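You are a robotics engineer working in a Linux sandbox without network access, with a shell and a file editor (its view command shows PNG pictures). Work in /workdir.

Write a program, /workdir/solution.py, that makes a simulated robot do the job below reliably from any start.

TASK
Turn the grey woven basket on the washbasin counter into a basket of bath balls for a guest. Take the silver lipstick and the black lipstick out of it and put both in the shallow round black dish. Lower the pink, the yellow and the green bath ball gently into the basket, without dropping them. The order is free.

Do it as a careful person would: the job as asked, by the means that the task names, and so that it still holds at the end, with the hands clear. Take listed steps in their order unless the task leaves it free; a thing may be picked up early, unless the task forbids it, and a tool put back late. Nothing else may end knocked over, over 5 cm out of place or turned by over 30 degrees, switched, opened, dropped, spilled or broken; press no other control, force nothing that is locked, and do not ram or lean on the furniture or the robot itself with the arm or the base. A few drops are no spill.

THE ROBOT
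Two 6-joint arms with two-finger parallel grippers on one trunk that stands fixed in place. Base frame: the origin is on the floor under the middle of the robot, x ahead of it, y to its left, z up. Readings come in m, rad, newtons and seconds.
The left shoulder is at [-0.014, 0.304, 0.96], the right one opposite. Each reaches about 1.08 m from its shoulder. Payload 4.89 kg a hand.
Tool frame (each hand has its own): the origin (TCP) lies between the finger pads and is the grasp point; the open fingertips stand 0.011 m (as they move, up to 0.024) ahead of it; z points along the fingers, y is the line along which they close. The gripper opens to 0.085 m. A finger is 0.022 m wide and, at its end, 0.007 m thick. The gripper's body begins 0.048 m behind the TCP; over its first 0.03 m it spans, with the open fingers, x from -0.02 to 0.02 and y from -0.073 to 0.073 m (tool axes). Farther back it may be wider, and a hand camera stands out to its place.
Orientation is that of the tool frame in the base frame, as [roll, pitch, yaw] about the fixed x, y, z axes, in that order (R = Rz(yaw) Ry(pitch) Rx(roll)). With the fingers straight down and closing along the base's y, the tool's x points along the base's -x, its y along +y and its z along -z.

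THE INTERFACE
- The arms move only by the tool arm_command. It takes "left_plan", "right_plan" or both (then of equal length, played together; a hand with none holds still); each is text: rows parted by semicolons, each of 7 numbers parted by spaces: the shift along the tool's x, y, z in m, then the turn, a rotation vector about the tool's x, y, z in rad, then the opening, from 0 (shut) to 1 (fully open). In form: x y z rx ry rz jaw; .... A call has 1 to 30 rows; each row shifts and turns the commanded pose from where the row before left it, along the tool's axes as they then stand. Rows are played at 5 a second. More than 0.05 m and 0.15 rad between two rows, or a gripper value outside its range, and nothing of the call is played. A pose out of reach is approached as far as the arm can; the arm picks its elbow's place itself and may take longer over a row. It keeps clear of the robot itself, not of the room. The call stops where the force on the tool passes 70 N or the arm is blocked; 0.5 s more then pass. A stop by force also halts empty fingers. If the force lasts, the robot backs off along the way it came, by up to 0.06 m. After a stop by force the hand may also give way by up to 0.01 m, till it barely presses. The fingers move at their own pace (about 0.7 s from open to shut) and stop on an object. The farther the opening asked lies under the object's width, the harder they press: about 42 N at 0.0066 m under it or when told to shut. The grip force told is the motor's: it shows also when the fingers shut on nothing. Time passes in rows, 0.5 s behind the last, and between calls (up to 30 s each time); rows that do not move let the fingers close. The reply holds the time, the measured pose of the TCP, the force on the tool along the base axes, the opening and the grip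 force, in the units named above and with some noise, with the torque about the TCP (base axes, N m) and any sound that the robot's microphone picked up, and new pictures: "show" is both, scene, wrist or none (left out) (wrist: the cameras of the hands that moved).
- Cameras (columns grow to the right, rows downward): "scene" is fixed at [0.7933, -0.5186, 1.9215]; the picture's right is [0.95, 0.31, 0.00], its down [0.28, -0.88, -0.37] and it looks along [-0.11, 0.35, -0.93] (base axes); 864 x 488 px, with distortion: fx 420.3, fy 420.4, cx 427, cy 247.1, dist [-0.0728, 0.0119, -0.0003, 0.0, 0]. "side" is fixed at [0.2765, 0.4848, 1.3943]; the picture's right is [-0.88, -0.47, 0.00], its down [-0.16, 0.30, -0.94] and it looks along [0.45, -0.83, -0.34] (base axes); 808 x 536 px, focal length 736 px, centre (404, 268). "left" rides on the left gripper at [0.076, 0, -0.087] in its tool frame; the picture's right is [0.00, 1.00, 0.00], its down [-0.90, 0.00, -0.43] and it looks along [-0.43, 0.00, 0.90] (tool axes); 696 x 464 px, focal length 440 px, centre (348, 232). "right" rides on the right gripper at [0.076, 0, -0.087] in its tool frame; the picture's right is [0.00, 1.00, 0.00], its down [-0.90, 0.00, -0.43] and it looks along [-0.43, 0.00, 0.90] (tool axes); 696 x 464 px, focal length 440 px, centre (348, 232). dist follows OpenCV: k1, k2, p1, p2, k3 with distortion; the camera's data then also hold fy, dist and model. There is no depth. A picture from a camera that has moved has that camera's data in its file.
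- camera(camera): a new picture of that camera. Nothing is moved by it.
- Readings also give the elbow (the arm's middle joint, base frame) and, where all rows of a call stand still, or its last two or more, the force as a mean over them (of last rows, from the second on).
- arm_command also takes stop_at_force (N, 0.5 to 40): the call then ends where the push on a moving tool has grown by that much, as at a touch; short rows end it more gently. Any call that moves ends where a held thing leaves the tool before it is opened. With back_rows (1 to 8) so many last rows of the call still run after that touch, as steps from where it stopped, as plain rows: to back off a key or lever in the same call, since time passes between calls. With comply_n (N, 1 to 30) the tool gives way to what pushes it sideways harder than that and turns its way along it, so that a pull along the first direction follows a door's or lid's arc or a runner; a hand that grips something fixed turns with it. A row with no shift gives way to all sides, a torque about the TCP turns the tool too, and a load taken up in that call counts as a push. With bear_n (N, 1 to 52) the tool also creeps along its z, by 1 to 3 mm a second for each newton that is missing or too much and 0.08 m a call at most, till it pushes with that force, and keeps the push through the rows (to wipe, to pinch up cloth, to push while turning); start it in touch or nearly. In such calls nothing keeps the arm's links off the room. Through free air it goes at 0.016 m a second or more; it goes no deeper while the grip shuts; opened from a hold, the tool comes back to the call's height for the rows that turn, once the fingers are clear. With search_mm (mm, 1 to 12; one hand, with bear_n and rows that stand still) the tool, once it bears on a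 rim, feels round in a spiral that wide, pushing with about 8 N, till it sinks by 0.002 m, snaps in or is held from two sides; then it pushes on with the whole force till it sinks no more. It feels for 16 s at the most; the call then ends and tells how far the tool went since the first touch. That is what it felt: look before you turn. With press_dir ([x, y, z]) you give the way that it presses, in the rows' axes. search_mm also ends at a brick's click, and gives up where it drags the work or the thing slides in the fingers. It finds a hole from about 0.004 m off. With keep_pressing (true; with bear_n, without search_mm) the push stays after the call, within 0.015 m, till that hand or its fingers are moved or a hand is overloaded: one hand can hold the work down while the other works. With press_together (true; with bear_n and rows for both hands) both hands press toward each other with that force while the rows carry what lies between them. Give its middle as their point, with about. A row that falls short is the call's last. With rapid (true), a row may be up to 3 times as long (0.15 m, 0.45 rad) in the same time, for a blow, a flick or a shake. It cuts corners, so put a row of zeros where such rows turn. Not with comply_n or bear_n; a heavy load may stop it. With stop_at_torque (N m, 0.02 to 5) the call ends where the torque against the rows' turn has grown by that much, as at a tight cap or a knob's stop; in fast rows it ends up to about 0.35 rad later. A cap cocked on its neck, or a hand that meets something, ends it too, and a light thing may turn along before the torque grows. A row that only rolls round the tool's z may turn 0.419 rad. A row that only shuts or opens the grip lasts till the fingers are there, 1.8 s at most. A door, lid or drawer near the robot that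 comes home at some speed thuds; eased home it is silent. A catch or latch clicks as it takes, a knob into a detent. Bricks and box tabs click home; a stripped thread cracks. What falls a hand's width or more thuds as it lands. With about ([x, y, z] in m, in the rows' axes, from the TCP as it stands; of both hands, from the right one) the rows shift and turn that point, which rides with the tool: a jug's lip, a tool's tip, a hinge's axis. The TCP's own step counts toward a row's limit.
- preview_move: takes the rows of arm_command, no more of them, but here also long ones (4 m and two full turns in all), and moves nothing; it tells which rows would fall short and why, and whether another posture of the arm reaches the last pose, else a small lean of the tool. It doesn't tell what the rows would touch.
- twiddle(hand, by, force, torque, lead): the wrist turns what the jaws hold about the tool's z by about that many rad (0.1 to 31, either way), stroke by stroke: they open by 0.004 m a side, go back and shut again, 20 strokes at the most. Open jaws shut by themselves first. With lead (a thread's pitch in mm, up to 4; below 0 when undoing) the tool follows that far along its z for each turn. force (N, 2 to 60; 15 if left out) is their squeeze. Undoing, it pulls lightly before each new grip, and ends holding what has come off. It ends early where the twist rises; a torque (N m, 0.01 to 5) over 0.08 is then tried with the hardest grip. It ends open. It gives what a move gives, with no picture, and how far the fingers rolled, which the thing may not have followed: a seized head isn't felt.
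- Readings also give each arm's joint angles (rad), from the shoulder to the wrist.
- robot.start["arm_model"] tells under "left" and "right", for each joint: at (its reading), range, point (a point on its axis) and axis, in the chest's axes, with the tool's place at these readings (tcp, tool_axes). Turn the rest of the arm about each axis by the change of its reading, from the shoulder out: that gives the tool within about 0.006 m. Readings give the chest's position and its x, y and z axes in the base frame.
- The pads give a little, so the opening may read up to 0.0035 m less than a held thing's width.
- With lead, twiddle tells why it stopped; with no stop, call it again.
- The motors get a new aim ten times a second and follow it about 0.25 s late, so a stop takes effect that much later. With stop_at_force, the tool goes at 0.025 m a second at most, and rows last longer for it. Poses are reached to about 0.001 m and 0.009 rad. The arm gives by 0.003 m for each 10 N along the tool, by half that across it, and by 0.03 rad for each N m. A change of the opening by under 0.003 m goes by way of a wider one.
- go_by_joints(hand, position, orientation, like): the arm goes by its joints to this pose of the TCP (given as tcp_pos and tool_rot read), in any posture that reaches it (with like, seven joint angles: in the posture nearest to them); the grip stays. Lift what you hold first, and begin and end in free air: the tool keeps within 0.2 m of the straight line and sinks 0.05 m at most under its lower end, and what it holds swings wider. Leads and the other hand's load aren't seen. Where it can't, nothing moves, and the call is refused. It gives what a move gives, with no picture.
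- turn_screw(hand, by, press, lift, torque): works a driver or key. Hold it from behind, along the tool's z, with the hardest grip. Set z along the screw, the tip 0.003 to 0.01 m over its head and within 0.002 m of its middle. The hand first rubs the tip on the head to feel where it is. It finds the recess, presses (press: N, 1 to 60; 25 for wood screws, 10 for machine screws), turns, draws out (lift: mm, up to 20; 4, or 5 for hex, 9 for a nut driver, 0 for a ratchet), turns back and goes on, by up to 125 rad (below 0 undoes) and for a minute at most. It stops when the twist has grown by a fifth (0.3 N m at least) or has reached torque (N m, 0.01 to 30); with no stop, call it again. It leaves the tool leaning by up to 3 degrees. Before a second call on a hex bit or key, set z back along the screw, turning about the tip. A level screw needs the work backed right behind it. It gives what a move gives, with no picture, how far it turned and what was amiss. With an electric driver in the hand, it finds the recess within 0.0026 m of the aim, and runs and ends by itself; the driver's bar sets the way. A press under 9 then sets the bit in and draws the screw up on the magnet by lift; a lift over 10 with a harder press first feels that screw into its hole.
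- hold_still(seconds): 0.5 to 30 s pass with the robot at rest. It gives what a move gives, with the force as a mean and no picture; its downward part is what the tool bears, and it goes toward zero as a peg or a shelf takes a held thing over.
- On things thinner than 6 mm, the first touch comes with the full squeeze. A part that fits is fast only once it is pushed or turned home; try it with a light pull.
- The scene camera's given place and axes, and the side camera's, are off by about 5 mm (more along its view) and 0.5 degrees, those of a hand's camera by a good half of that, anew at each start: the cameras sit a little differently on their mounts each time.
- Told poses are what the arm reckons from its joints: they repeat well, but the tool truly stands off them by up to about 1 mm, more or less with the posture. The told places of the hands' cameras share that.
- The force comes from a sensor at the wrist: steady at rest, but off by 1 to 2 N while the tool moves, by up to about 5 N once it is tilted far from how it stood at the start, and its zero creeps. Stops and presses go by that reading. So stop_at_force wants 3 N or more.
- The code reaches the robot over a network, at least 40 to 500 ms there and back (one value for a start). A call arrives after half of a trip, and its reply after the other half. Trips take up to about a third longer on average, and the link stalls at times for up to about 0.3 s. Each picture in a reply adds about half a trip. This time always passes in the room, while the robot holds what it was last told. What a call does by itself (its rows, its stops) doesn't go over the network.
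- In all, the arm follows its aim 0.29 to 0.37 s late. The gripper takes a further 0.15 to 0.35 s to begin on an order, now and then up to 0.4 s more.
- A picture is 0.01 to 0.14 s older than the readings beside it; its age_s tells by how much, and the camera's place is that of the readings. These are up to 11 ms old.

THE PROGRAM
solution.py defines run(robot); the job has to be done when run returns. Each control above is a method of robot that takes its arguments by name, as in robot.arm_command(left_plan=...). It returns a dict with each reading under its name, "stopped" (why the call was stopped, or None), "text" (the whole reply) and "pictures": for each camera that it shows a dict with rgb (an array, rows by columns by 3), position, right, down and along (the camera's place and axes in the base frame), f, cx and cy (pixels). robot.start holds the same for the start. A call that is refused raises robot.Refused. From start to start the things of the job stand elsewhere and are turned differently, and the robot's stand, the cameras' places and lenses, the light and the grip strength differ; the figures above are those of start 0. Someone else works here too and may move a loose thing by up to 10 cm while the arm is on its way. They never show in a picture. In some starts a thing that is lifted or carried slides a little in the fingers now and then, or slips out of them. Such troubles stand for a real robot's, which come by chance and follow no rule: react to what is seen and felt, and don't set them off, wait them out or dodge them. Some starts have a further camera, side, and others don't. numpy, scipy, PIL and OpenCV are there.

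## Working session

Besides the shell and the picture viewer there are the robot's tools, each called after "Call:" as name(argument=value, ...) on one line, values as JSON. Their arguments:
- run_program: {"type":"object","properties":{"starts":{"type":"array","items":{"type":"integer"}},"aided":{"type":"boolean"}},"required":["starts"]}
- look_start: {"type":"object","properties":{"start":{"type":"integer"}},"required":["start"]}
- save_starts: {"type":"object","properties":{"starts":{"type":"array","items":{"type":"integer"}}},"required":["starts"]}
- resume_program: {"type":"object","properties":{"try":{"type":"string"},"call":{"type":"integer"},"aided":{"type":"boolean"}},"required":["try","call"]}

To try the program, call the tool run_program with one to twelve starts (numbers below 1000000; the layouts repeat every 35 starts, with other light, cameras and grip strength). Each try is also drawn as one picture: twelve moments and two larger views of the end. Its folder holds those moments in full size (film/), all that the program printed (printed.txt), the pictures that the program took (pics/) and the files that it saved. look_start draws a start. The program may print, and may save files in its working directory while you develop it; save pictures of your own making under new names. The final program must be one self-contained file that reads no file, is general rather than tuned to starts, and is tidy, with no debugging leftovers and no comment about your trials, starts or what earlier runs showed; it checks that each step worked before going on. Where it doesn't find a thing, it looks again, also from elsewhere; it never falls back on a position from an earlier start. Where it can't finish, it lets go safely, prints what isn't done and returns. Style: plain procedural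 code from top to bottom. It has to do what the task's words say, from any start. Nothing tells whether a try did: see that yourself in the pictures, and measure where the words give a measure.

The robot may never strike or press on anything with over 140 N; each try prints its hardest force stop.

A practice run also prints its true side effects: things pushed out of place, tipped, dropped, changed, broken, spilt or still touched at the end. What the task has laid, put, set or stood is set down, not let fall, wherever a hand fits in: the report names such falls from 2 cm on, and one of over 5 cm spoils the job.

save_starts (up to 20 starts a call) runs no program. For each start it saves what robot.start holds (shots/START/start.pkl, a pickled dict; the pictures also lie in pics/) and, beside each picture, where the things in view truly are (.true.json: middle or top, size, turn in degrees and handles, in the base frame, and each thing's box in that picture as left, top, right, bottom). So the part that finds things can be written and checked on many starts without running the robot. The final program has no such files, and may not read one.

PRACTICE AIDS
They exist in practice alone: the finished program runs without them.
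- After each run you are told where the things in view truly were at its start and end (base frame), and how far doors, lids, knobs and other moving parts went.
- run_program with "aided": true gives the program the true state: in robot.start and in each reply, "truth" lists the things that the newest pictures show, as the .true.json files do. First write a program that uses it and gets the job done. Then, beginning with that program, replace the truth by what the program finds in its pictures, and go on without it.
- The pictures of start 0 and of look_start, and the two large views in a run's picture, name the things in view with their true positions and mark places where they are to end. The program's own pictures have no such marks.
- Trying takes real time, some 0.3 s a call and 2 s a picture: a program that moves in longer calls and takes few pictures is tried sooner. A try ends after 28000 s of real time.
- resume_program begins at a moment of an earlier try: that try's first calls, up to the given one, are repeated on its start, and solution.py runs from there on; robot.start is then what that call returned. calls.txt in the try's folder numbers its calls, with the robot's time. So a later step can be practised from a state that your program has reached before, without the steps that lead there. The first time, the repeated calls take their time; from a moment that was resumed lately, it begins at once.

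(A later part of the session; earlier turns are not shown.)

View /workdir/runs/031_start3528/film.png

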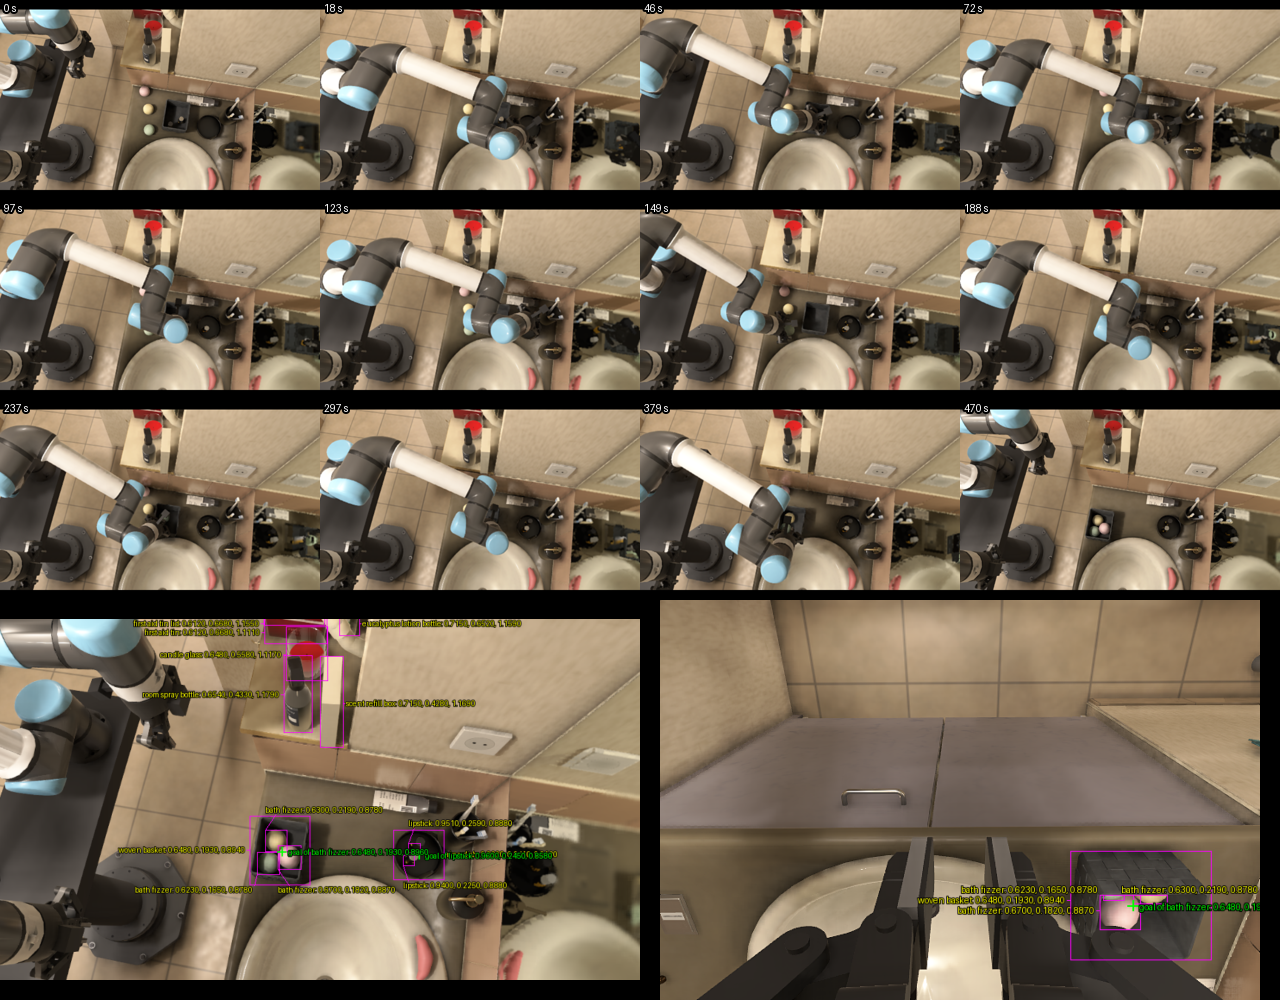

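```bash
cd /workdir && ls && wc -l src/* && cat src/d_plan.py
```

```text
__pycache__
bl.py
build.sh
cf.py
dbg1.py
disp.py
dmap.py
dtest.py
e1.py
ed.py
ev.py
ex1.py
ex2.py
ex3.py
ex4.py
ex5.py
exlib.py
fake.py
fake_sol.py
feas.py
final_v1.py
hv.py
lk.py
log.txt
ov.py
pads.py
pics
pl.py
pv.py
replay.py
rp.py
runs
sb.py
shots
sl.py
solution.py
src
start0
t_arm.py
t_ball.py
t_bk.py
t_br.py
t_cal.py
t_cal2.py
t_cnt.py
t_cnt2.py
t_dbg.py
t_fall.py
t_fp.py
t_fp2.py
t_geo.py
t_geo2.py
t_geo3.py
t_geo4.py
t_ik.py
t_lean.py
t_pad.py
t_post.py
t_prof.py
t_shift.py
t_st.py
t_v.py
t_v2.py
tl.py
v
vt.py
  123 src/a_head.py
   96 src/b1_match.py
   73 src/b2_shapes.py
  334 src/b3_see.py
  334 src/c_robot.py
  425 src/d_plan.py
  305 src/e_task.py
   73 src/z_aided.py
   15 src/z_drop.py
   57 src/z_log.py
    3 src/z_table.py
 1838 total


# ---------------------------------------------------------------- choosing grasps and places

def choice(hand, places, turns, cost, **more):
    best = int(np.argmin(cost))
    return SimpleNamespace(hand=hand, place=places[best], turn=turns[best], cost=cost[best], entry=np.zeros(3), **more)


def cheapest(choices, what):
    best = min(choices, key=lambda option: option.cost, default=None)
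    if best is None or not np.isfinite(best.cost):
        raise Setback("no clear pose to " + what)
    return best


def headings(count):
    return np.arange(count) * 2 * np.pi / count


def stick_load(stick, place, turn):
    """A lipstick as it lies in a hand that grips it at this pose."""
    ends = (stick - place) @ turn
    inset = unit(ends[1] - ends[0]) * STICK_RADIUS
    spheres = np.c_[np.linspace(ends[0] + inset, ends[1] - inset, 6), np.full(6, STICK_RADIUS)]
    return SimpleNamespace(colour=None, source=stick, ends=ends, spheres=spheres, up=UP @ turn,
                           width=2 * STICK_RADIUS, carry=STICK_HOVER)


def ball_load(colour, ball, up):
    spheres = np.r_[held_centre(), BALL_RADIUS][None]
    return SimpleNamespace(colour=colour, source=ball, spheres=spheres, up=up, width=2 * BALL_RADIUS, carry=BALL_HOVER)


def best_grasp(job, hand, thing, places, turns, cost, openings, carry, wanted):
    """The cheapest of many grasps of a thing, with the wider of two openings where there is room for it."""
    narrow = cost + rate(job, hand, places, turns, openings[1], carry, wanted, skip=thing) + 0.4
    wide, rows = np.full(len(cost), np.inf), np.argsort(narrow)[:40]
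    wide[rows] = cost[rows] + rate(job, hand, places[rows], turns[rows], openings[0], carry, wanted, skip=thing)
    opening = openings[0] if wide.min() < narrow.min() else openings[1]
    return choice(hand, places, turns, np.minimum(wide, narrow), hover=EMPTY_HOVER, opening=opening)


def stick_grasp(job, hand, stick, lean):
    """The best grasp of a lipstick with a given lean about the line along which the fingers close."""
    axis = unit(stick[1] - stick[0])
    if stands(stick):
        heading, side_lean, behind, aside = combinations(headings(48), [0], [0.011, 0.008], [0, -0.004, 0.004]).T
        grip = stick[1] - behind[:, None] * axis
        cost = 150 * (0.011 - behind) + 100 * np.abs(aside)
    else:
        heading, side_lean, along, aside = combinations(
            np.arctan2(axis[1], axis[0]) + headings(2), np.arange(-4, 5) * 0.1, np.arange(-3, 4) * 0.008, [0]).T
        behind = 0.007 - 0.011 * abs(np.sin(lean)) - 0.018 * np.abs(side_lean)
        grip = stick.mean(0) + along[:, None] * axis
        cost = 60 * np.abs(along) + 4 * np.abs(side_lean) + np.where(behind > -0.0025, 0, np.inf)
    turns = hand_turns(np.c_[heading, side_lean, np.full(len(heading), lean)])
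    places = grip - aside[:, None] * turns[:, :, 0] - (tip_ahead(2 * STICK_RADIUS) - behind)[:, None] * turns[:, :, 2]
    grasp = best_grasp(job, hand, stick, places, turns, cost + 2 * abs(lean), STICK_OPENINGS, STICK_HOVER, 0.005)
    grasp.load = stick_load(stick, grasp.place, grasp.turn)
    return grasp


def crowding(distance, least):
    """The cost of two lipsticks being this near to each other."""
    return np.where(distance < least, np.inf, 40 * np.maximum(0.04 - distance, 0))


def set_down_pose(job, hand, load, up, spots, floor, spot_cost=0.0, leave_room=False):
    """The best pose at which to set a held thing down on one of the spots; up, in tool axes, is to point upward.

    With leave_room, a spot counts as better if another one, far enough from it, stays within reach.
    """
    spot_cost = np.full(len(spots), spot_cost)
    for post in job.posts:
        spot_cost = spot_cost + 15 * np.maximum(0.06 - apart(spots, post), 0)
    for stick in job.sticks:
        if stick is not load.source:
            spot_cost = spot_cost + crowding(apart(spots, stick.mean(0)), STICK_SPACING if up is load.up else 0)
    heading, spot = combinations(headings(36), np.arange(len(spots))).T
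    spot = spot.astype(int)
    turns = (Rotation.from_euler("z", heading[:, None]) * Rotation.align_vectors([UP], [up])[0]).as_matrix()
    lowest = np.min(load.spheres[:, :3] @ up - load.spheres[:, 3])
    places = at_height(spots[spot] - (turns @ load.spheres[:, :3].mean(0))[:, :2], floor - lowest)
    opening = load.width + 0.009
    cost = rate(job, hand, places + 0.004 * UP, turns, opening, load.carry, 0.008, load.source, load.spheres)
    cost += spot_cost[spot]
    if leave_room:
        easiest = np.minimum(cost.reshape(-1, len(spots)).min(0), 9)
        second = np.min(easiest + crowding(cdist(spots, spots), STICK_SPACING + 0.004), 1)
        cost += np.minimum((second - easiest.min()) / 2, 3)[spot]
    cost -= 0.3 * (apart(places, job.aim[hand][0]) < 0.006)
    return choice(hand, places, turns, cost, hover=load.carry, opening=opening)


def plan_stick_place(job, hand, load):
    """In the dish if this grip allows it, else in the middle of the basket, where another grip can be taken."""
    if not stands(load.source):
        axis = unit(load.ends[1] - load.ends[0])
        ups = unit(combinations([-0.45, 0, 0.45], [-0.3, 0, 0.3], [-1]))
        poses = [set_down_pose(job, hand, load, up, job.dish + 0.012 * ring(8), DISH_FLOOR_Z, 3 * abs(up @ axis))
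                 for up in ups if abs(up @ axis) < 0.5]
        return min(poses, key=lambda pose: pose.cost)
    spots = job.dish + np.vstack([0.021 * ring(12), 0.029 * ring(18)])
    first = not any(in_dish(job, stick.mean(0)) for stick in job.sticks)
    near_rim = 100 * (apart(spots, job.dish) - 0.021)
    poses = [set_down_pose(job, hand, load, load.up, spots, DISH_FLOOR_Z, near_rim, leave_room=first)]
    stuck = load is job.load and len(job.failed_poses) > 1
    if poses[0].cost > 4 + first and (stuck or apart(load.source.mean(0), job.basket) > 0.022):
        spots = to_base(job.basket, combinations([-0.016, 0, 0.016], [-0.006, 0, 0.006]))
        poses.append(set_down_pose(job, hand, load, load.up, spots, FLOOR_Z, 5 + 30 * apart(spots, job.basket)))
    return min(poses, key=lambda pose: pose.cost)


def stick_plans(job, sticks):
    """The more promising grasps of these lipsticks, each with the cost of setting it down added."""
    leans = np.radians([0, -10, 10, -18, 18, -26, 26, -32, 32, -38, 38, -44, 44, -50, 50])
    grasps = [stick_grasp(job, hand, stick, lean) for stick in sticks for hand in job.arms for lean in leans]
    complete = []
    for grasp in sorted(grasps, key=lambda option: option.cost):
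        if grasp.cost < min([np.inf] + [option.cost - 0.4 for option in complete]):
            grasp.cost += plan_stick_place(job, grasp.hand, grasp.load).cost
            complete.append(grasp)
    return complete


def plan_stick(job):
    """The grasp of a lipstick that is easiest both to make and to take to the dish."""
    return cheapest(stick_plans(job, sticks_to_move(job)), "take a lipstick")


@lru_cache(maxsize=None)
def release_turns():
    """Hand orientations, in the basket's axes, among which a ball's release is chosen."""
    return hand_turns(combinations(headings(60), np.radians([-30, -24, -18, -12, -6, 0, 6, 12, 18, 24, 30]),
                                   np.radians([-36, -24, -12, 0, 12, 24, 36])))


def in_steps(lifts):
    return np.clip(np.ceil(lifts / LIFT_STEP), 0, 255).astype(np.uint8)


@lru_cache(maxsize=None)
def wall_lifts():
    """How far over the floor a held ball must stay for the fingers to open, by orientation and spot."""
    points = placed(-release_turns() @ held_centre(), release_turns(), finger_points(RELEASE_OPENING))
    over_rim = in_steps(RIM_Z + 0.001 - FLOOR_Z - BALL_MIDDLE - points[:, :, 2:])
    walls = []
    for axis, spots in enumerate(SPOTS):
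        outside = np.abs(points[:, :, axis, None] + spots.astype(np.float32)) > BASKET_INNER[axis] - 0.001
        fits = np.abs(spots) + BALL_RADIUS < BASKET_INNER[axis] - 0.001
        walls.append(np.where(fits, np.max(outside * over_rim, 1), 255))
    return np.maximum(walls[0][:, :, None], walls[1][:, None, :])


@lru_cache(maxsize=None)
def neighbour_lifts():
    """The lift that another ball forces, by orientation and by the offset between the two spots."""
    turns, fingers = release_turns(), finger_points(RELEASE_OPENING)
    x, y = (np.r_[spots + spots[0], spots[1:] + spots[-1]].astype(np.float32) for spots in SPOTS)
    lifts = np.tile(np.sqrt(np.maximum(0.0505 ** 2 - x[:, None] ** 2 - y ** 2, 0)), (len(turns), 1, 1))
    tips = fingers[(fingers[:, 2] > 0.012) | (np.abs(fingers[:, 2] - 0.002) < 0.002)]
    for point in placed(-turns @ held_centre(), turns, tips).transpose(1, 2, 0)[..., None, None]:
        square = (0.026 ** 2 - (point[0] + x[:, None]) ** 2) - (point[1] + y) ** 2
        np.maximum(lifts, (square > 0) * (np.sqrt(np.abs(square)) - point[2]), out=lifts)
    return in_steps(lifts)


def held_centre():
    return (tip_ahead(2 * BALL_RADIUS) - BALL_GRIP) * UP


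def next_to(lifts, beside, spot):
    """The lifts once a further ball lies at a spot."""
    _, columns, rows = lifts.shape
    i, j = (int(np.argmin(np.abs(spots + value))) for spots, value in zip(SPOTS, spot))
    return np.maximum(lifts, beside[:, i:i + columns, j:j + rows])


def lift_cost(lifts):
    return (lifts * np.float32(LIFT_STEP / 0.006)) ** 2


def release_options(job, hand):
    """The hand orientations that can be used at the basket where it stands, with their lifts.

    Those that leave the ball high up are taken only where there are few others.
    """
    lowest = wall_lifts().min((1, 2)) * LIFT_STEP
    turns, kept = Rotation.from_euler("z", job.basket[2]).as_matrix() @ release_turns(), []
    for rows in (np.flatnonzero(lowest < 0.022), np.flatnonzero((lowest >= 0.022) & (lowest < 0.036))):
        if not kept or 0 < len(kept[0]) < 100:
            trial = SimpleNamespace(hand=hand, turns=turns[rows], lifts=wall_lifts()[rows])
            kept.append(rows[np.isfinite(rate_releases(job, trial, lift_cost(trial.lifts) + off_middle())[2])])
    rows = np.concatenate(kept) if len(kept[0]) else [np.argmax(lowest)]
    return SimpleNamespace(hand=hand, turns=turns[rows], lifts=wall_lifts()[rows], beside=neighbour_lifts()[rows],
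                           low_ones=len(kept[0]))


def off_middle():
    return (30 * np.hypot(SPOTS[0][:, None], SPOTS[1])).astype(np.float32)


def rate_releases(job, options, spot_cost, most=None):
    """For each orientation, or the most promising, at its cheapest spot: the tool's place, the lift, the cost."""
    rows = np.arange(len(spot_cost))
    i, j = np.unravel_index(spot_cost.reshape(len(rows), -1).argmin(1), spot_cost.shape[1:])
    lift, cost = options.lifts[rows, i, j] * LIFT_STEP, np.full(len(rows), np.inf)
    balls = at_height(to_base(job.basket, np.c_[SPOTS[0][i], SPOTS[1][j]]), FLOOR_Z + BALL_MIDDLE + lift)
    places = balls - options.turns @ held_centre()
    rows = np.argsort(spot_cost[rows, i, j])[:most]
    cost[rows] = spot_cost[rows, i[rows], j[rows]] + rate(
        job, options.hand, places[rows], options.turns[rows], RELEASE_OPENING, BALL_HOVER, 0.003, skip=job.basket)
    return places, lift, cost


def can_push(spots, corner, other):
    """Whether a ball at a spot has a free way to a corner past another ball, and room for the fingers behind it."""
    way = corner - spots
    along = np.clip(np.sum((other - spots) * way, -1) / np.sum(way ** 2, -1), 0, 1)
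    fingers = spots - (BALL_RADIUS + 0.011) * unit(way)
    free = (apart(spots + along[..., None] * way, other) > 0.047) & (apart(fingers, other) > 0.04)
    return free & np.all(np.abs(fingers) < BASKET_INNER - 0.016, -1)


def spot_costs(options, taken):
    """Lifts and costs for the next ball, given the spots taken; the second ball leaves room for the third."""
    lifts = options.lifts
    for spot in taken:
        lifts = next_to(lifts, options.beside, spot)
    cost = lift_cost(lifts) + off_middle() * (len(taken) == 0)
    if len(taken) == 1:
        lowest = lifts.min(0)
        after = np.full(lowest.shape, lift_cost(255))
        for corner in CORNER_SPOTS:
            pushable = can_push(combinations(*SPOTS), corner, taken[0]).reshape(after.shape)
            after[pushable] = np.minimum(after[pushable], lift_cost(next_to(lifts, options.beside, corner).min()) + 4)
        useful = np.argsort(lifts.min((1, 2)))[:600]
        some, beside = lifts[useful], options.beside[useful]
        for i, j in zip(*np.unravel_index(np.argsort(lowest, axis=None)[:200], lowest.shape)):
            after[i, j] = min(after[i, j], lift_cost(next_to(some, beside, (SPOTS[0][i], SPOTS[1][j])).min()))
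        cost += after
    return lifts, cost


def spots_taken(job, without=None):
    return [to_local(job.basket, ball) for ball in job.balls.values() if in_basket(job, ball) and ball is not without]


def basket_place(job, hand, up=-UP):
    """The best pose at which to let go of a ball; up, in tool axes, is the way that its top faces."""
    options = release_options(job, hand)
    options.lifts, cost = spot_costs(options, spots_taken(job))
    cost += 2 * np.arccos(options.turns[:, 2] @ up * 0.9999)[:, None, None]
    places, lift, cost = rate_releases(job, options, cost, 150)
    pose = choice(hand, places, options.turns, cost, hover=BALL_HOVER, opening=RELEASE_OPENING)
    pose.lift = lift[np.argmin(cost)]
    ball, roomy = pose.place + pose.turn @ held_centre(), BASKET_INNER - BALL_RADIUS - 0.007
    pose.entry = at_height(to_base(job.basket, np.clip(to_local(job.basket, ball), -roomy, roomy)) - ball[:2], 0)
    return pose


def ball_grasp(job, hand, ball, up=None):
    """The best grasp of a bath ball, with the way up near the given one in tool axes; leans far only if it must."""
    for count, step, most in ((24, 12, 36), (48, 6, 60)):
        side_leans, leans = np.arange(-24, 25, min(step, 8)), np.arange(-most, most + 1, step)
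        turns = hand_turns(combinations(headings(count), np.radians(side_leans), np.radians(leans)))
        tipping = 2 * np.arccos(turns[:, 2] @ (-UP if up is None else up) * 0.9999)
        places = ball - turns @ held_centre()
        grasp = best_grasp(job, hand, ball, places, turns, tipping, BALL_OPENINGS, BALL_HOVER, 0.008)
        if np.isfinite(grasp.cost):
            break
    return grasp


def plan_ball(job):
    """The grasp of a bath ball that is easiest, leaning much as the hand will have to lean in the basket."""
    grasps = []
    for hand in sorted(job.arms, key=lambda name: name != job.hand):
        if any(grasp.cost < 5 for grasp in grasps):
            break
        release = basket_place(job, hand)
        for colour in balls_to_move(job) if np.isfinite(release.cost) else ():
            grasp = ball_grasp(job, hand, job.balls[colour], release.turn[2])
            grasp.cost += (apart(grasp.place, job.aim[hand][0]) > 0.04) + 100 * max(release.lift - 0.012, 0)
            grasp.load = ball_load(colour, job.balls[colour], grasp.turn[2])
            grasps.append(grasp)
    return cheapest(grasps, "take a bath ball")


def push_pose(job, hand, ball, goal, cramped):
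    """The best way to slide a ball in the basket to a goal with a side or the back of the shut fingers."""
    way, leans = unit(goal - ball), np.radians(np.arange(-42, 43, 6) if cramped else np.arange(-32, 33, 8))
    askews, heights = (np.arange(-2, 3) * 0.3, [0.005, 0.011]) if cramped else ([0, -0.3, 0.3], [-0.002, 0.005])
    quarter, askew, side_lean, lean, high = combinations(range(4), askews, leans, leans, heights).T
    facing = Rotation.from_euler("z", quarter[:, None] * np.pi / 2).as_matrix()
    turns = hand_turns(np.c_[np.arctan2(way[1], way[0]) + askew, side_lean, lean]) @ facing
    contact = facing[:, 0] * (BALL_RADIUS + np.array([0.011, 0.011, 0])) + np.outer(tip_ahead(0) + high, UP)
    places = ball - np.einsum("nij,nj->ni", turns, contact) - 0.003 * way
    shift = goal - ball + 0.003 * way
    cost = 2 * np.abs(lean) + np.abs(side_lean) + 2 * np.abs(askew) + 150 * np.maximum(high, 0) + 0.5 * (quarter % 2)
    for share in (0, 1):
        rows = np.isfinite(cost)
        cost[rows] += rate(job, hand, places[rows] + share * shift, turns[rows], 0.0, EMPTY_HOVER, 0.004, skip=ball)
    return choice(hand, places, turns, cost, ball=ball, shift=shift, hover=EMPTY_HOVER, opening=0.0)


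def plan_push(job):
    """A push of a ball into a corner that lets the next balls be lowered further, or None if none is worth it."""
    if not spots_taken(job):
        return None
    options = max((release_options(job, hand) for hand in job.arms), key=lambda option: option.low_ones)
    present = spot_costs(options, spots_taken(job))[1].min()
    goals = []
    for ball in job.balls.values():
        spot, others = to_local(job.basket, ball), spots_taken(job, ball)
        for corner in CORNER_SPOTS if in_basket(job, ball) else ():
            if apart(corner, spot) > 0.004 and all(can_push(spot, corner, other) for other in others):
                forecast = spot_costs(options, others + [corner])[1].min()
                if forecast < present - 2.5:
                    goals.append((ball, at_height(to_base(job.basket, corner), ball[2]), forecast))
    best = None
    for cramped in (False, True):
        for ball, goal, forecast in sorted(goals, key=lambda each: each[2]):
            for hand in job.arms if forecast + 5 * cramped < (best.cost - 3 if best else np.inf) else ():
                push = push_pose(job, hand, ball, goal, cramped)
                push.cost += forecast
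                if push.cost < (best.cost if best else present + 5):
                    best = push
    return best


def with_basket_shifted(job, shift):
    """What the counter would be like with the basket shifted, leaving out what is in it."""
    balls = {colour: job.balls[colour] for colour in balls_to_move(job)}
    sticks = [stick for stick in job.sticks if not in_basket(job, stick.mean(0))]
    return SimpleNamespace(**{**vars(job), "basket": job.basket + shift, "balls": balls, "sticks": sticks})


def freedom(job, shift):
    """The logarithm of the number of ways in which a hand could let a ball go low in the shifted basket."""
    count = max(release_options(with_basket_shifted(job, shift), hand).low_ones for hand in job.arms)
    return np.log(np.clip(count, 1, ROOMY))


def can_slide(job, shift):
    """Whether the basket's way is free, and it then leaves room to take the balls."""
    after = with_basket_shifted(job, shift)
    frames = np.linspace(job.basket, after.basket, 6)
    walls = at_height(moved_by(frames, rim_outline(BASKET_WALL, 12))[:, :, 0], COUNTER_Z + 0.015)
    gaps = [thing_gap(after, walls, after.basket), room_gap(job, walls),
            to_local(job.counter, walls)[..., 0] + COUNTER_SIZE[0] - 0.01]
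    gaps = np.min(gaps + [apart(walls, ball) - BALL_RADIUS - 0.01 for ball in after.balls.values()], 0)
    return np.all(gaps[1:] > np.minimum(gaps[0] - 0.001, 0.003))


def within_reach(job):
    """How many of the things that are still to be moved, and are outside the basket, can be grasped."""
    balls = [any(np.isfinite(ball_grasp(job, hand, job.balls[colour]).cost) for hand in job.arms)
             for colour in balls_to_move(job)]
    sticks = [any(np.isfinite(grasp.cost) for grasp in stick_plans(job, [stick]))
              for stick in sticks_to_move(job) if not in_basket(job, stick.mean(0))]
    return sum(balls + sticks)


def rim_grasp(job, shift):
    """The best grasp of the basket's wall with which to shift it."""
    quarter, flip, along, lean = combinations(range(4), [0, 2], [-0.03, 0, 0.03], np.radians(range(-40, 41, 10))).T
    facing = job.basket[2] + quarter * np.pi / 2
    turns = hand_turns(np.c_[facing + (flip + 1) * np.pi / 2, 0 * lean, lean])
    grips = to_base((*job.basket[:2], facing), np.c_[BASKET_INNER[quarter.astype(int) % 2] + BASKET_WALL / 2, along])
    places = at_height(grips, RIM_Z - 0.014) - tip_ahead(BASKET_WALL) * turns[:, :, 2]
    cost = 2 * np.abs(lean) + 20 * np.abs(along) + (0 if can_slide(job, shift) else np.inf)
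    grasps = []
    for hand in job.arms:
        total = cost + rate(job, hand, places, turns, RIM_OPENING, EMPTY_HOVER, 0.005)
        total += rate(with_basket_shifted(job, shift), hand, places + shift, turns, RIM_OPENING, EMPTY_HOVER, 0.005)
        grasps.append(choice(hand, places, turns, total, hover=EMPTY_HOVER, opening=RIM_OPENING))
    return min(grasps, key=lambda grasp: grasp.cost)


def out_of_place(job, basket):
    """How far a frame of the basket is from where it first stood."""
    return apart(basket, job.stations[0]) if job.stations else 0.0


def plan_shift(job):
    """A shift of the basket out of a cramped or far place, or None if none is needed or worth it."""
    best, most = None, freedom(job, np.zeros(3)) + 0.1
    shifts = combinations(np.arange(-6, 7) * 0.012, np.arange(-6, 7) * 0.012, [0])
    for shift in sorted(shifts, key=np.linalg.norm):
        effort = 6 * np.linalg.norm(shift) + 0.1 * (out_of_place(job, job.basket + shift) > SMALL_SHIFT - 0.01)
        if np.log(ROOMY) - effort > most and can_slide(job, shift):
            merit = freedom(job, shift) - effort
            if (merit > most and np.isfinite(rim_grasp(job, shift).cost)
                    and within_reach(with_basket_shifted(job, shift)) >= within_reach(job)):
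                best, most = shift, merit
    return best


def plan_clearing(job):
    """A shift of the basket that frees a thing which is hemmed in by it, or None."""
    now = within_reach(job)
    outside = len(balls_to_move(job)) + sum(not in_basket(job, stick.mean(0)) for stick in sticks_to_move(job))
    if now == outside:
        return None
    for shift in at_height([size * way for size in (0.025, 0.04, 0.06) for way in ring(16)], 0):
        if can_slide(job, shift) and np.isfinite(rim_grasp(job, shift).cost):
            if within_reach(with_basket_shifted(job, shift)) > now:
                return shift
    return None


def basket_displaced(job):
    return job.basket is not None and out_of_place(job, job.basket) > SMALL_SHIFT


def plan_return(job):
    """A shift of a displaced basket back to where it first stood, else to an earlier place on its way, or None."""
    for share in (1, 0.6) if basket_displaced(job) and job.slides < 10 else ():
        for station in job.stations:
            shift = at_height(share * (station - job.basket), 0)
            if np.linalg.norm(shift) > 0.012 and np.isfinite(rim_grasp(job, shift).cost):
                return shift
    return None
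```

```bash
cd /workdir && cat src/e_task.py
```

```text
# ---------------------------------------------------------------- the job

def sticks_to_move(job):
    return [stick for stick in job.sticks if not in_dish(job, stick.mean(0))]


def balls_to_move(job):
    return [colour for colour, ball in job.balls.items() if not in_basket(job, ball)]


def look_at(job, target, distance):
    """Take a hand camera to a clear pose over the target, a new one each time, and look; with none, look from here."""
    turns = hand_turns(combinations(headings(24), np.radians([-15, 0, 15]), np.radians([-30, -15, 0, 15, 30])))
    sight = turns @ unit(np.array([-0.33, 0.0, 0.94]))
    cameras = target - distance * sight
    places = cameras - turns @ CAMERA_PLACE
    cost = 3 * np.arccos(-sight[:, 2]) + sum(np.linalg.norm(cameras - view, axis=-1) < 0.06 for view in job.views)
    views = []
    for hand in [job.hand] if job.load else job.arms:
        slack, gap = clearance(job, hand, places, turns, job.width[hand], load=job.load.spheres if job.load else ())
        slack[gap <= 0.02] = -1
        views.append(choice(hand, places, turns, cost + strain(job, hand, places, turns, slack)))
    view = min(views, key=lambda option: option.cost)
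    if np.isfinite(view.cost):
        job.views = job.views[-3:] + [view.place + view.turn @ CAMERA_PLACE]
        take_over(job, view.hand)
        travel(job, view.place, view.turn)
    look(job)


def missing(job):
    """Names of the things whose place is not known."""
    held = job.load.colour or "lipstick" if job.load else None
    names = [name for name in ("basket", "dish") if getattr(job, name) is None]
    names += [colour + " bath ball" for colour in COLOURS if colour not in job.balls and colour != held]
    return names + ["lipstick"] * (2 - len(job.sticks) - (held == "lipstick"))


def post_unsure(job):
    return job.dish is not None and np.ptp(job.posts, axis=0).max() > 0.015


def survey(job):
    """Look over the counter, from more and more places while something is missing or unsure."""
    job.surveying = True
    for number, (u, v, distance) in enumerate(SURVEY_POINTS):
        look_at(job, at_height(to_base(job.counter, (u, v)), COUNTER_Z), distance)
        if job.basket is not None and "lipstick" in missing(job):
            look_at(job, at_height(job.basket, RIM_Z), 0.16 if number % 2 else 0.22)
        if job.dish is not None and ("lipstick" in missing(job) or post_unsure(job)):
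            look_at(job, at_height(job.dish, COUNTER_Z + POST_HEIGHT / 2), 0.24)
        if not (missing(job) or job.doubt or post_unsure(job)):
            break
    job.surveying, job.unfound = False, len(missing(job))


def hover_over(job, plan, pose=None):
    """Go over the planned pose, look and plan anew, until the new plan is for the spot that was looked at.

    The fingers narrow before the move and widen after it, where there is known to be room for that.
    Returns the pose, or None if the look shows that there is nothing to do.
    """
    pose, before = pose or plan(), None
    for _ in range(5):
        if pose is None:
            return None
        take_over(job, pose.hand)
        if not job.load and job.width[job.hand] > pose.opening:
            set_opening(job, pose.opening)
        travel(job, at_height(pose.place + pose.entry, pose.hover), pose.turn)
        if not job.load and job.width[job.hand] < pose.opening:
            set_opening(job, pose.opening)
        if before and pose.hand == before.hand and apart(pose.place, before.place) < 0.02:
            return pose
        look(job)
        if job.basket is None or job.dish is None:
            break
        before, pose = pose, plan()
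    raise Setback("the things are not where they were")


def lower(job, *places):
    """Go down by way of these places, slowly to the last, until a touch; returns the height left over it."""
    for place in places:
        slow = place is places[-1]
        if move(job, place, step=0.002 if slow else 0.005, touch=3 if slow else 4):
            break
    return job.aim[job.hand][0][2] - places[-1][2]


def rise(job, height):
    """Go straight up to a height, slowly at first."""
    place = job.aim[job.hand][0]
    if place[2] < height - 0.04:
        move(job, place + 0.03 * UP, step=0.008)
    if place[2] < height - 0.001:
        move(job, at_height(place, height), step=0.02)


def holding(job):
    return abs(job.reading[job.hand + "_opening"] - job.load.width) < 0.008


def pick_up(job, plan):
    """Grip a thing and lift it. A ball that reads narrow is held above its middle, and is gripped anew."""
    grasp = hover_over(job, lambda: plan(job))
    if lower(job, grasp.place + 0.004 * UP, grasp.place) > 0.002:
        raise Setback("the fingers met something on the way down")
    job.load = grasp.load
    if 0.04 < set_opening(job, 0.0) < 2 * BALL_RADIUS - 0.0024 and job.load.colour:
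        set_opening(job, grasp.opening)
        move(job, grasp.place + 0.003 * grasp.turn[:, 2], step=0.002, touch=3)
        set_opening(job, 0.0)
    if not holding(job):
        job.load = None
        set_opening(job, grasp.opening)
        raise Setback("the grip missed")
    job.sticks = [stick for stick in job.sticks if stick is not job.load.source]
    job.balls.pop(job.load.colour, None)
    rise(job, job.load.carry)


def let_go(job, opening):
    """Open the hand, note where the thing was left, and draw the hand up."""
    place, turn = job.aim[job.hand]
    if job.load.colour:
        job.balls[job.load.colour] = at_height(place + turn @ job.load.spheres[0, :3], FLOOR_Z + BALL_MIDDLE)
    else:
        job.sticks.append(place + job.load.ends @ turn.T)
    job.load = None
    set_opening(job, opening)
    rise(job, EMPTY_HOVER)


def put_stick(job):
    """Lower the lipstick until it touches, and let go only if that is at the height planned."""
    pose = hover_over(job, lambda: cheapest([plan_stick_place(job, job.hand, job.load)], "set the lipstick down"))
    dish = job.dish
    touched = move(job, pose.place + 0.02 * UP, step=0.005, touch=4)
    if not touched and in_dish(job, pose.place):
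        look(job)
        if job.dish is None or apart(job.dish, dish) > 0.008:
            raise Setback("the dish has moved")
    if not touched:
        touched = move(job, pose.place - (0.01 + 0.008 * len(job.failed_poses)) * UP, step=0.002, touch=3)
    if not touched or job.aim[job.hand][0][2] > pose.place[2] + 0.018:
        raise Setback("the lipstick did not come to rest where it should")
    let_go(job, pose.opening)
    look(job)


def put_ball(job):
    """Lower the ball into the basket as far as the fingers fit, and let go only if it is near the floor."""
    pose = hover_over(job, lambda: cheapest([basket_place(job, job.hand, job.load.up)], "lower the ball"))
    to_rim = RIM_Z - FLOOR_Z - BALL_MIDDLE - pose.lift
    depth = 0.004 if pose.lift < 0.002 else 0.001
    way = [pose.place + max(to_rim - 0.03, 0.004) * UP, pose.place - depth * UP]
    if pose.entry.any():
        way.insert(0, pose.place + pose.entry + max(to_rim - 0.006, 0.008) * UP)
    lift = lower(job, *way) + pose.lift - depth
    if lift > min(max(0.015, pose.lift + 0.004) + 0.003 * len(job.failed_poses), 0.046):
        raise Setback("the ball could not be lowered nearer than %.0f mm to the basket's floor" % (1000 * lift))
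    let_go(job, pose.opening)
    look_at(job, at_height(job.basket, RIM_Z), 0.2)


def make_room(job, push):
    """Push a ball in the basket toward a corner, and look where it has come to lie."""
    job.pushes += 1
    push = hover_over(job, lambda: plan_push(job), push)
    if push is None:
        return
    if lower(job, push.place + 0.004 * UP, push.place) > 0.002:
        raise Setback("the fingers met something in the basket")
    move(job, push.place + push.shift, step=0.003, touch=7)
    push.ball += job.aim[job.hand][0] - push.place - 0.003 * unit(push.shift)
    move(job, job.aim[job.hand][0] - 0.002 * unit(push.shift))
    rise(job, push.hover)
    look_at(job, at_height(job.basket, RIM_Z), 0.2)


def shift_basket(job, shift):
    """Slide the basket by its wall. Its stations are noted, so that it can be taken back the same way."""
    job.slides += 1
    grasp = hover_over(job, lambda: cheapest([rim_grasp(job, shift)], "slide the basket"))
    if lower(job, grasp.place + 0.004 * UP, grasp.place) > 0.002:
        raise Setback("the fingers met something at the basket's wall")
    if set_opening(job, 0.0) > 0.001:
        move(job, grasp.place + shift + 0.001 * UP, step=0.003, touch=12)
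    made = at_height(job.aim[job.hand][0] - grasp.place, 0)
    for thing in [*job.sticks, *job.balls.values()]:
        thing += made * np.all(in_basket(job, thing))
    stations, job.basket = job.stations or [job.basket], job.basket + made
    earlier = np.flatnonzero(apart(stations, job.basket) < 0.008)
    job.stations = stations[:earlier[0] + 1] if len(earlier) else stations + [job.basket]
    set_opening(job, grasp.opening)
    rise(job, grasp.hover)
    look_at(job, at_height(job.basket, RIM_Z), 0.22)


def next_step(job):
    """Do what comes next, going by what was last seen. Tells whether there was anything to do."""
    balls_first = len(job.failed_poses) > 3 and balls_to_move(job) and not sticks_in_basket(job)
    if job.surveying or len(missing(job)) > job.unfound:
        survey(job)
    elif job.basket is None or job.dish is None:
        raise Setback("the basket or the dish is not to be seen")
    elif job.load:
        (put_ball if job.load.colour else put_stick)(job)
    elif len(job.failed_poses) > 1 and job.slides < 5 and (shift := plan_clearing(job)) is not None:
        shift_basket(job, shift)
    elif balls_to_move(job) and job.slides < 4 and (shift := plan_shift(job)) is not None:
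        shift_basket(job, shift)
    elif sticks_to_move(job) and not balls_first:
        pick_up(job, plan_stick)
    elif balls_to_move(job) and job.pushes < 8 and (push := plan_push(job)):
        make_room(job, push)
    elif balls_to_move(job):
        pick_up(job, plan_ball)
    elif (shift := plan_return(job)) is not None:
        shift_basket(job, shift)
    else:
        survey(job)
        return bool(sticks_to_move(job) or balls_to_move(job)) or plan_return(job) is not None
    return True


def recover(job, setback):
    """After a setback: find out whether the load is still held, and draw the hand up."""
    print("Setback:", setback)
    job.failed_poses.append(job.goal or job.aim[job.hand])
    job.surveying = True
    job.reading = job.robot.hold_still(seconds=1.0)
    if job.load and not holding(job):
        job.load = None
    try:
        rise(job, job.load.carry if job.load else EMPTY_HOVER)
    except Setback as further:
        print("Setback:", further)


def begin(robot):
    start = robot.start
    arms = {hand: read_arm(start, hand) for hand in ("right", "left")}
    arms = {hand: arm for hand, arm in arms.items() if starts_as_modelled(start, hand, arm)}
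    home = {hand: measured_pose(start, hand) for hand in arms}
    resting = {"right": resting_spheres(start, "left"), "left": resting_spheres(start, "right")}
    return SimpleNamespace(
        robot=robot, reading=start, hand=next(iter(arms), None), arms=arms, home=home, aim=dict(home), goal=None,
        resting=resting, width=dict.fromkeys(arms, FULL_OPENING), load=None, failed_poses=[], pushes=0, slides=0,
        mountings={}, whites={hand: [] for hand in arms}, views=[], surveying=True, unfound=0, counter=None,
        doubt=0.025, basket=None, stations=[], dish=None, posts=[], post_votes=None, balls={}, sticks=[], sightings=[])


def set_aside(job):
    """Put what is held down on a free part of the counter."""
    spots = to_base(job.counter, combinations(np.arange(-0.48, -0.2, 0.04), np.arange(-0.32, -0.05, 0.04)))
    pose = cheapest([set_down_pose(job, job.hand, job.load, job.load.up, spots, COUNTER_Z)], "set the load aside")
    travel(job, at_height(pose.place, pose.hover), pose.turn)
    lower(job, pose.place + 0.01 * UP, pose.place - 0.008 * UP)
    let_go(job, pose.opening)


def finish(job):
    """Leave the hands empty and clear of the counter, and say what is not done."""
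    for attempt in range(4):
        try:
            if job.load:
                set_aside(job)
            while attempt < 2 and (shift := plan_return(job)) is not None:
                shift_basket(job, shift)
            travel(job, *job.home[job.hand])
            break
        except Setback as setback:
            recover(job, setback)
    undone = ["the %s was not found" % name for name in missing(job)]
    undone += ["a lipstick is not in the dish" for _ in sticks_to_move(job)]
    undone += ["the %s bath ball is not in the basket" % colour for colour in balls_to_move(job)]
    undone += ["the basket is not back in its place"] * bool(basket_displaced(job))
    undone += ["the hand still holds something"] * bool(job.load)
    if undone:
        print("Not done:", "; ".join(undone))
    else:
        print("Done: the lipsticks are in the dish, the balls in the basket.")


def run(robot):
    job = begin(robot)
    first_look(job)
    if job.counter is None or not job.arms:
        reason = "no camera shows the washbasin counter" if job.arms else "neither arm starts in a usable posture"
        print("Not done: %s, so nothing was moved." % reason)
        return
    for _ in range(60):
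        held = job.load
        try:
            if len(job.failed_poses) > 7 or not next_step(job):
                break
            if held and not job.load:
                job.failed_poses = []
        except Setback as setback:
            recover(job, setback)
    finish(job)
```

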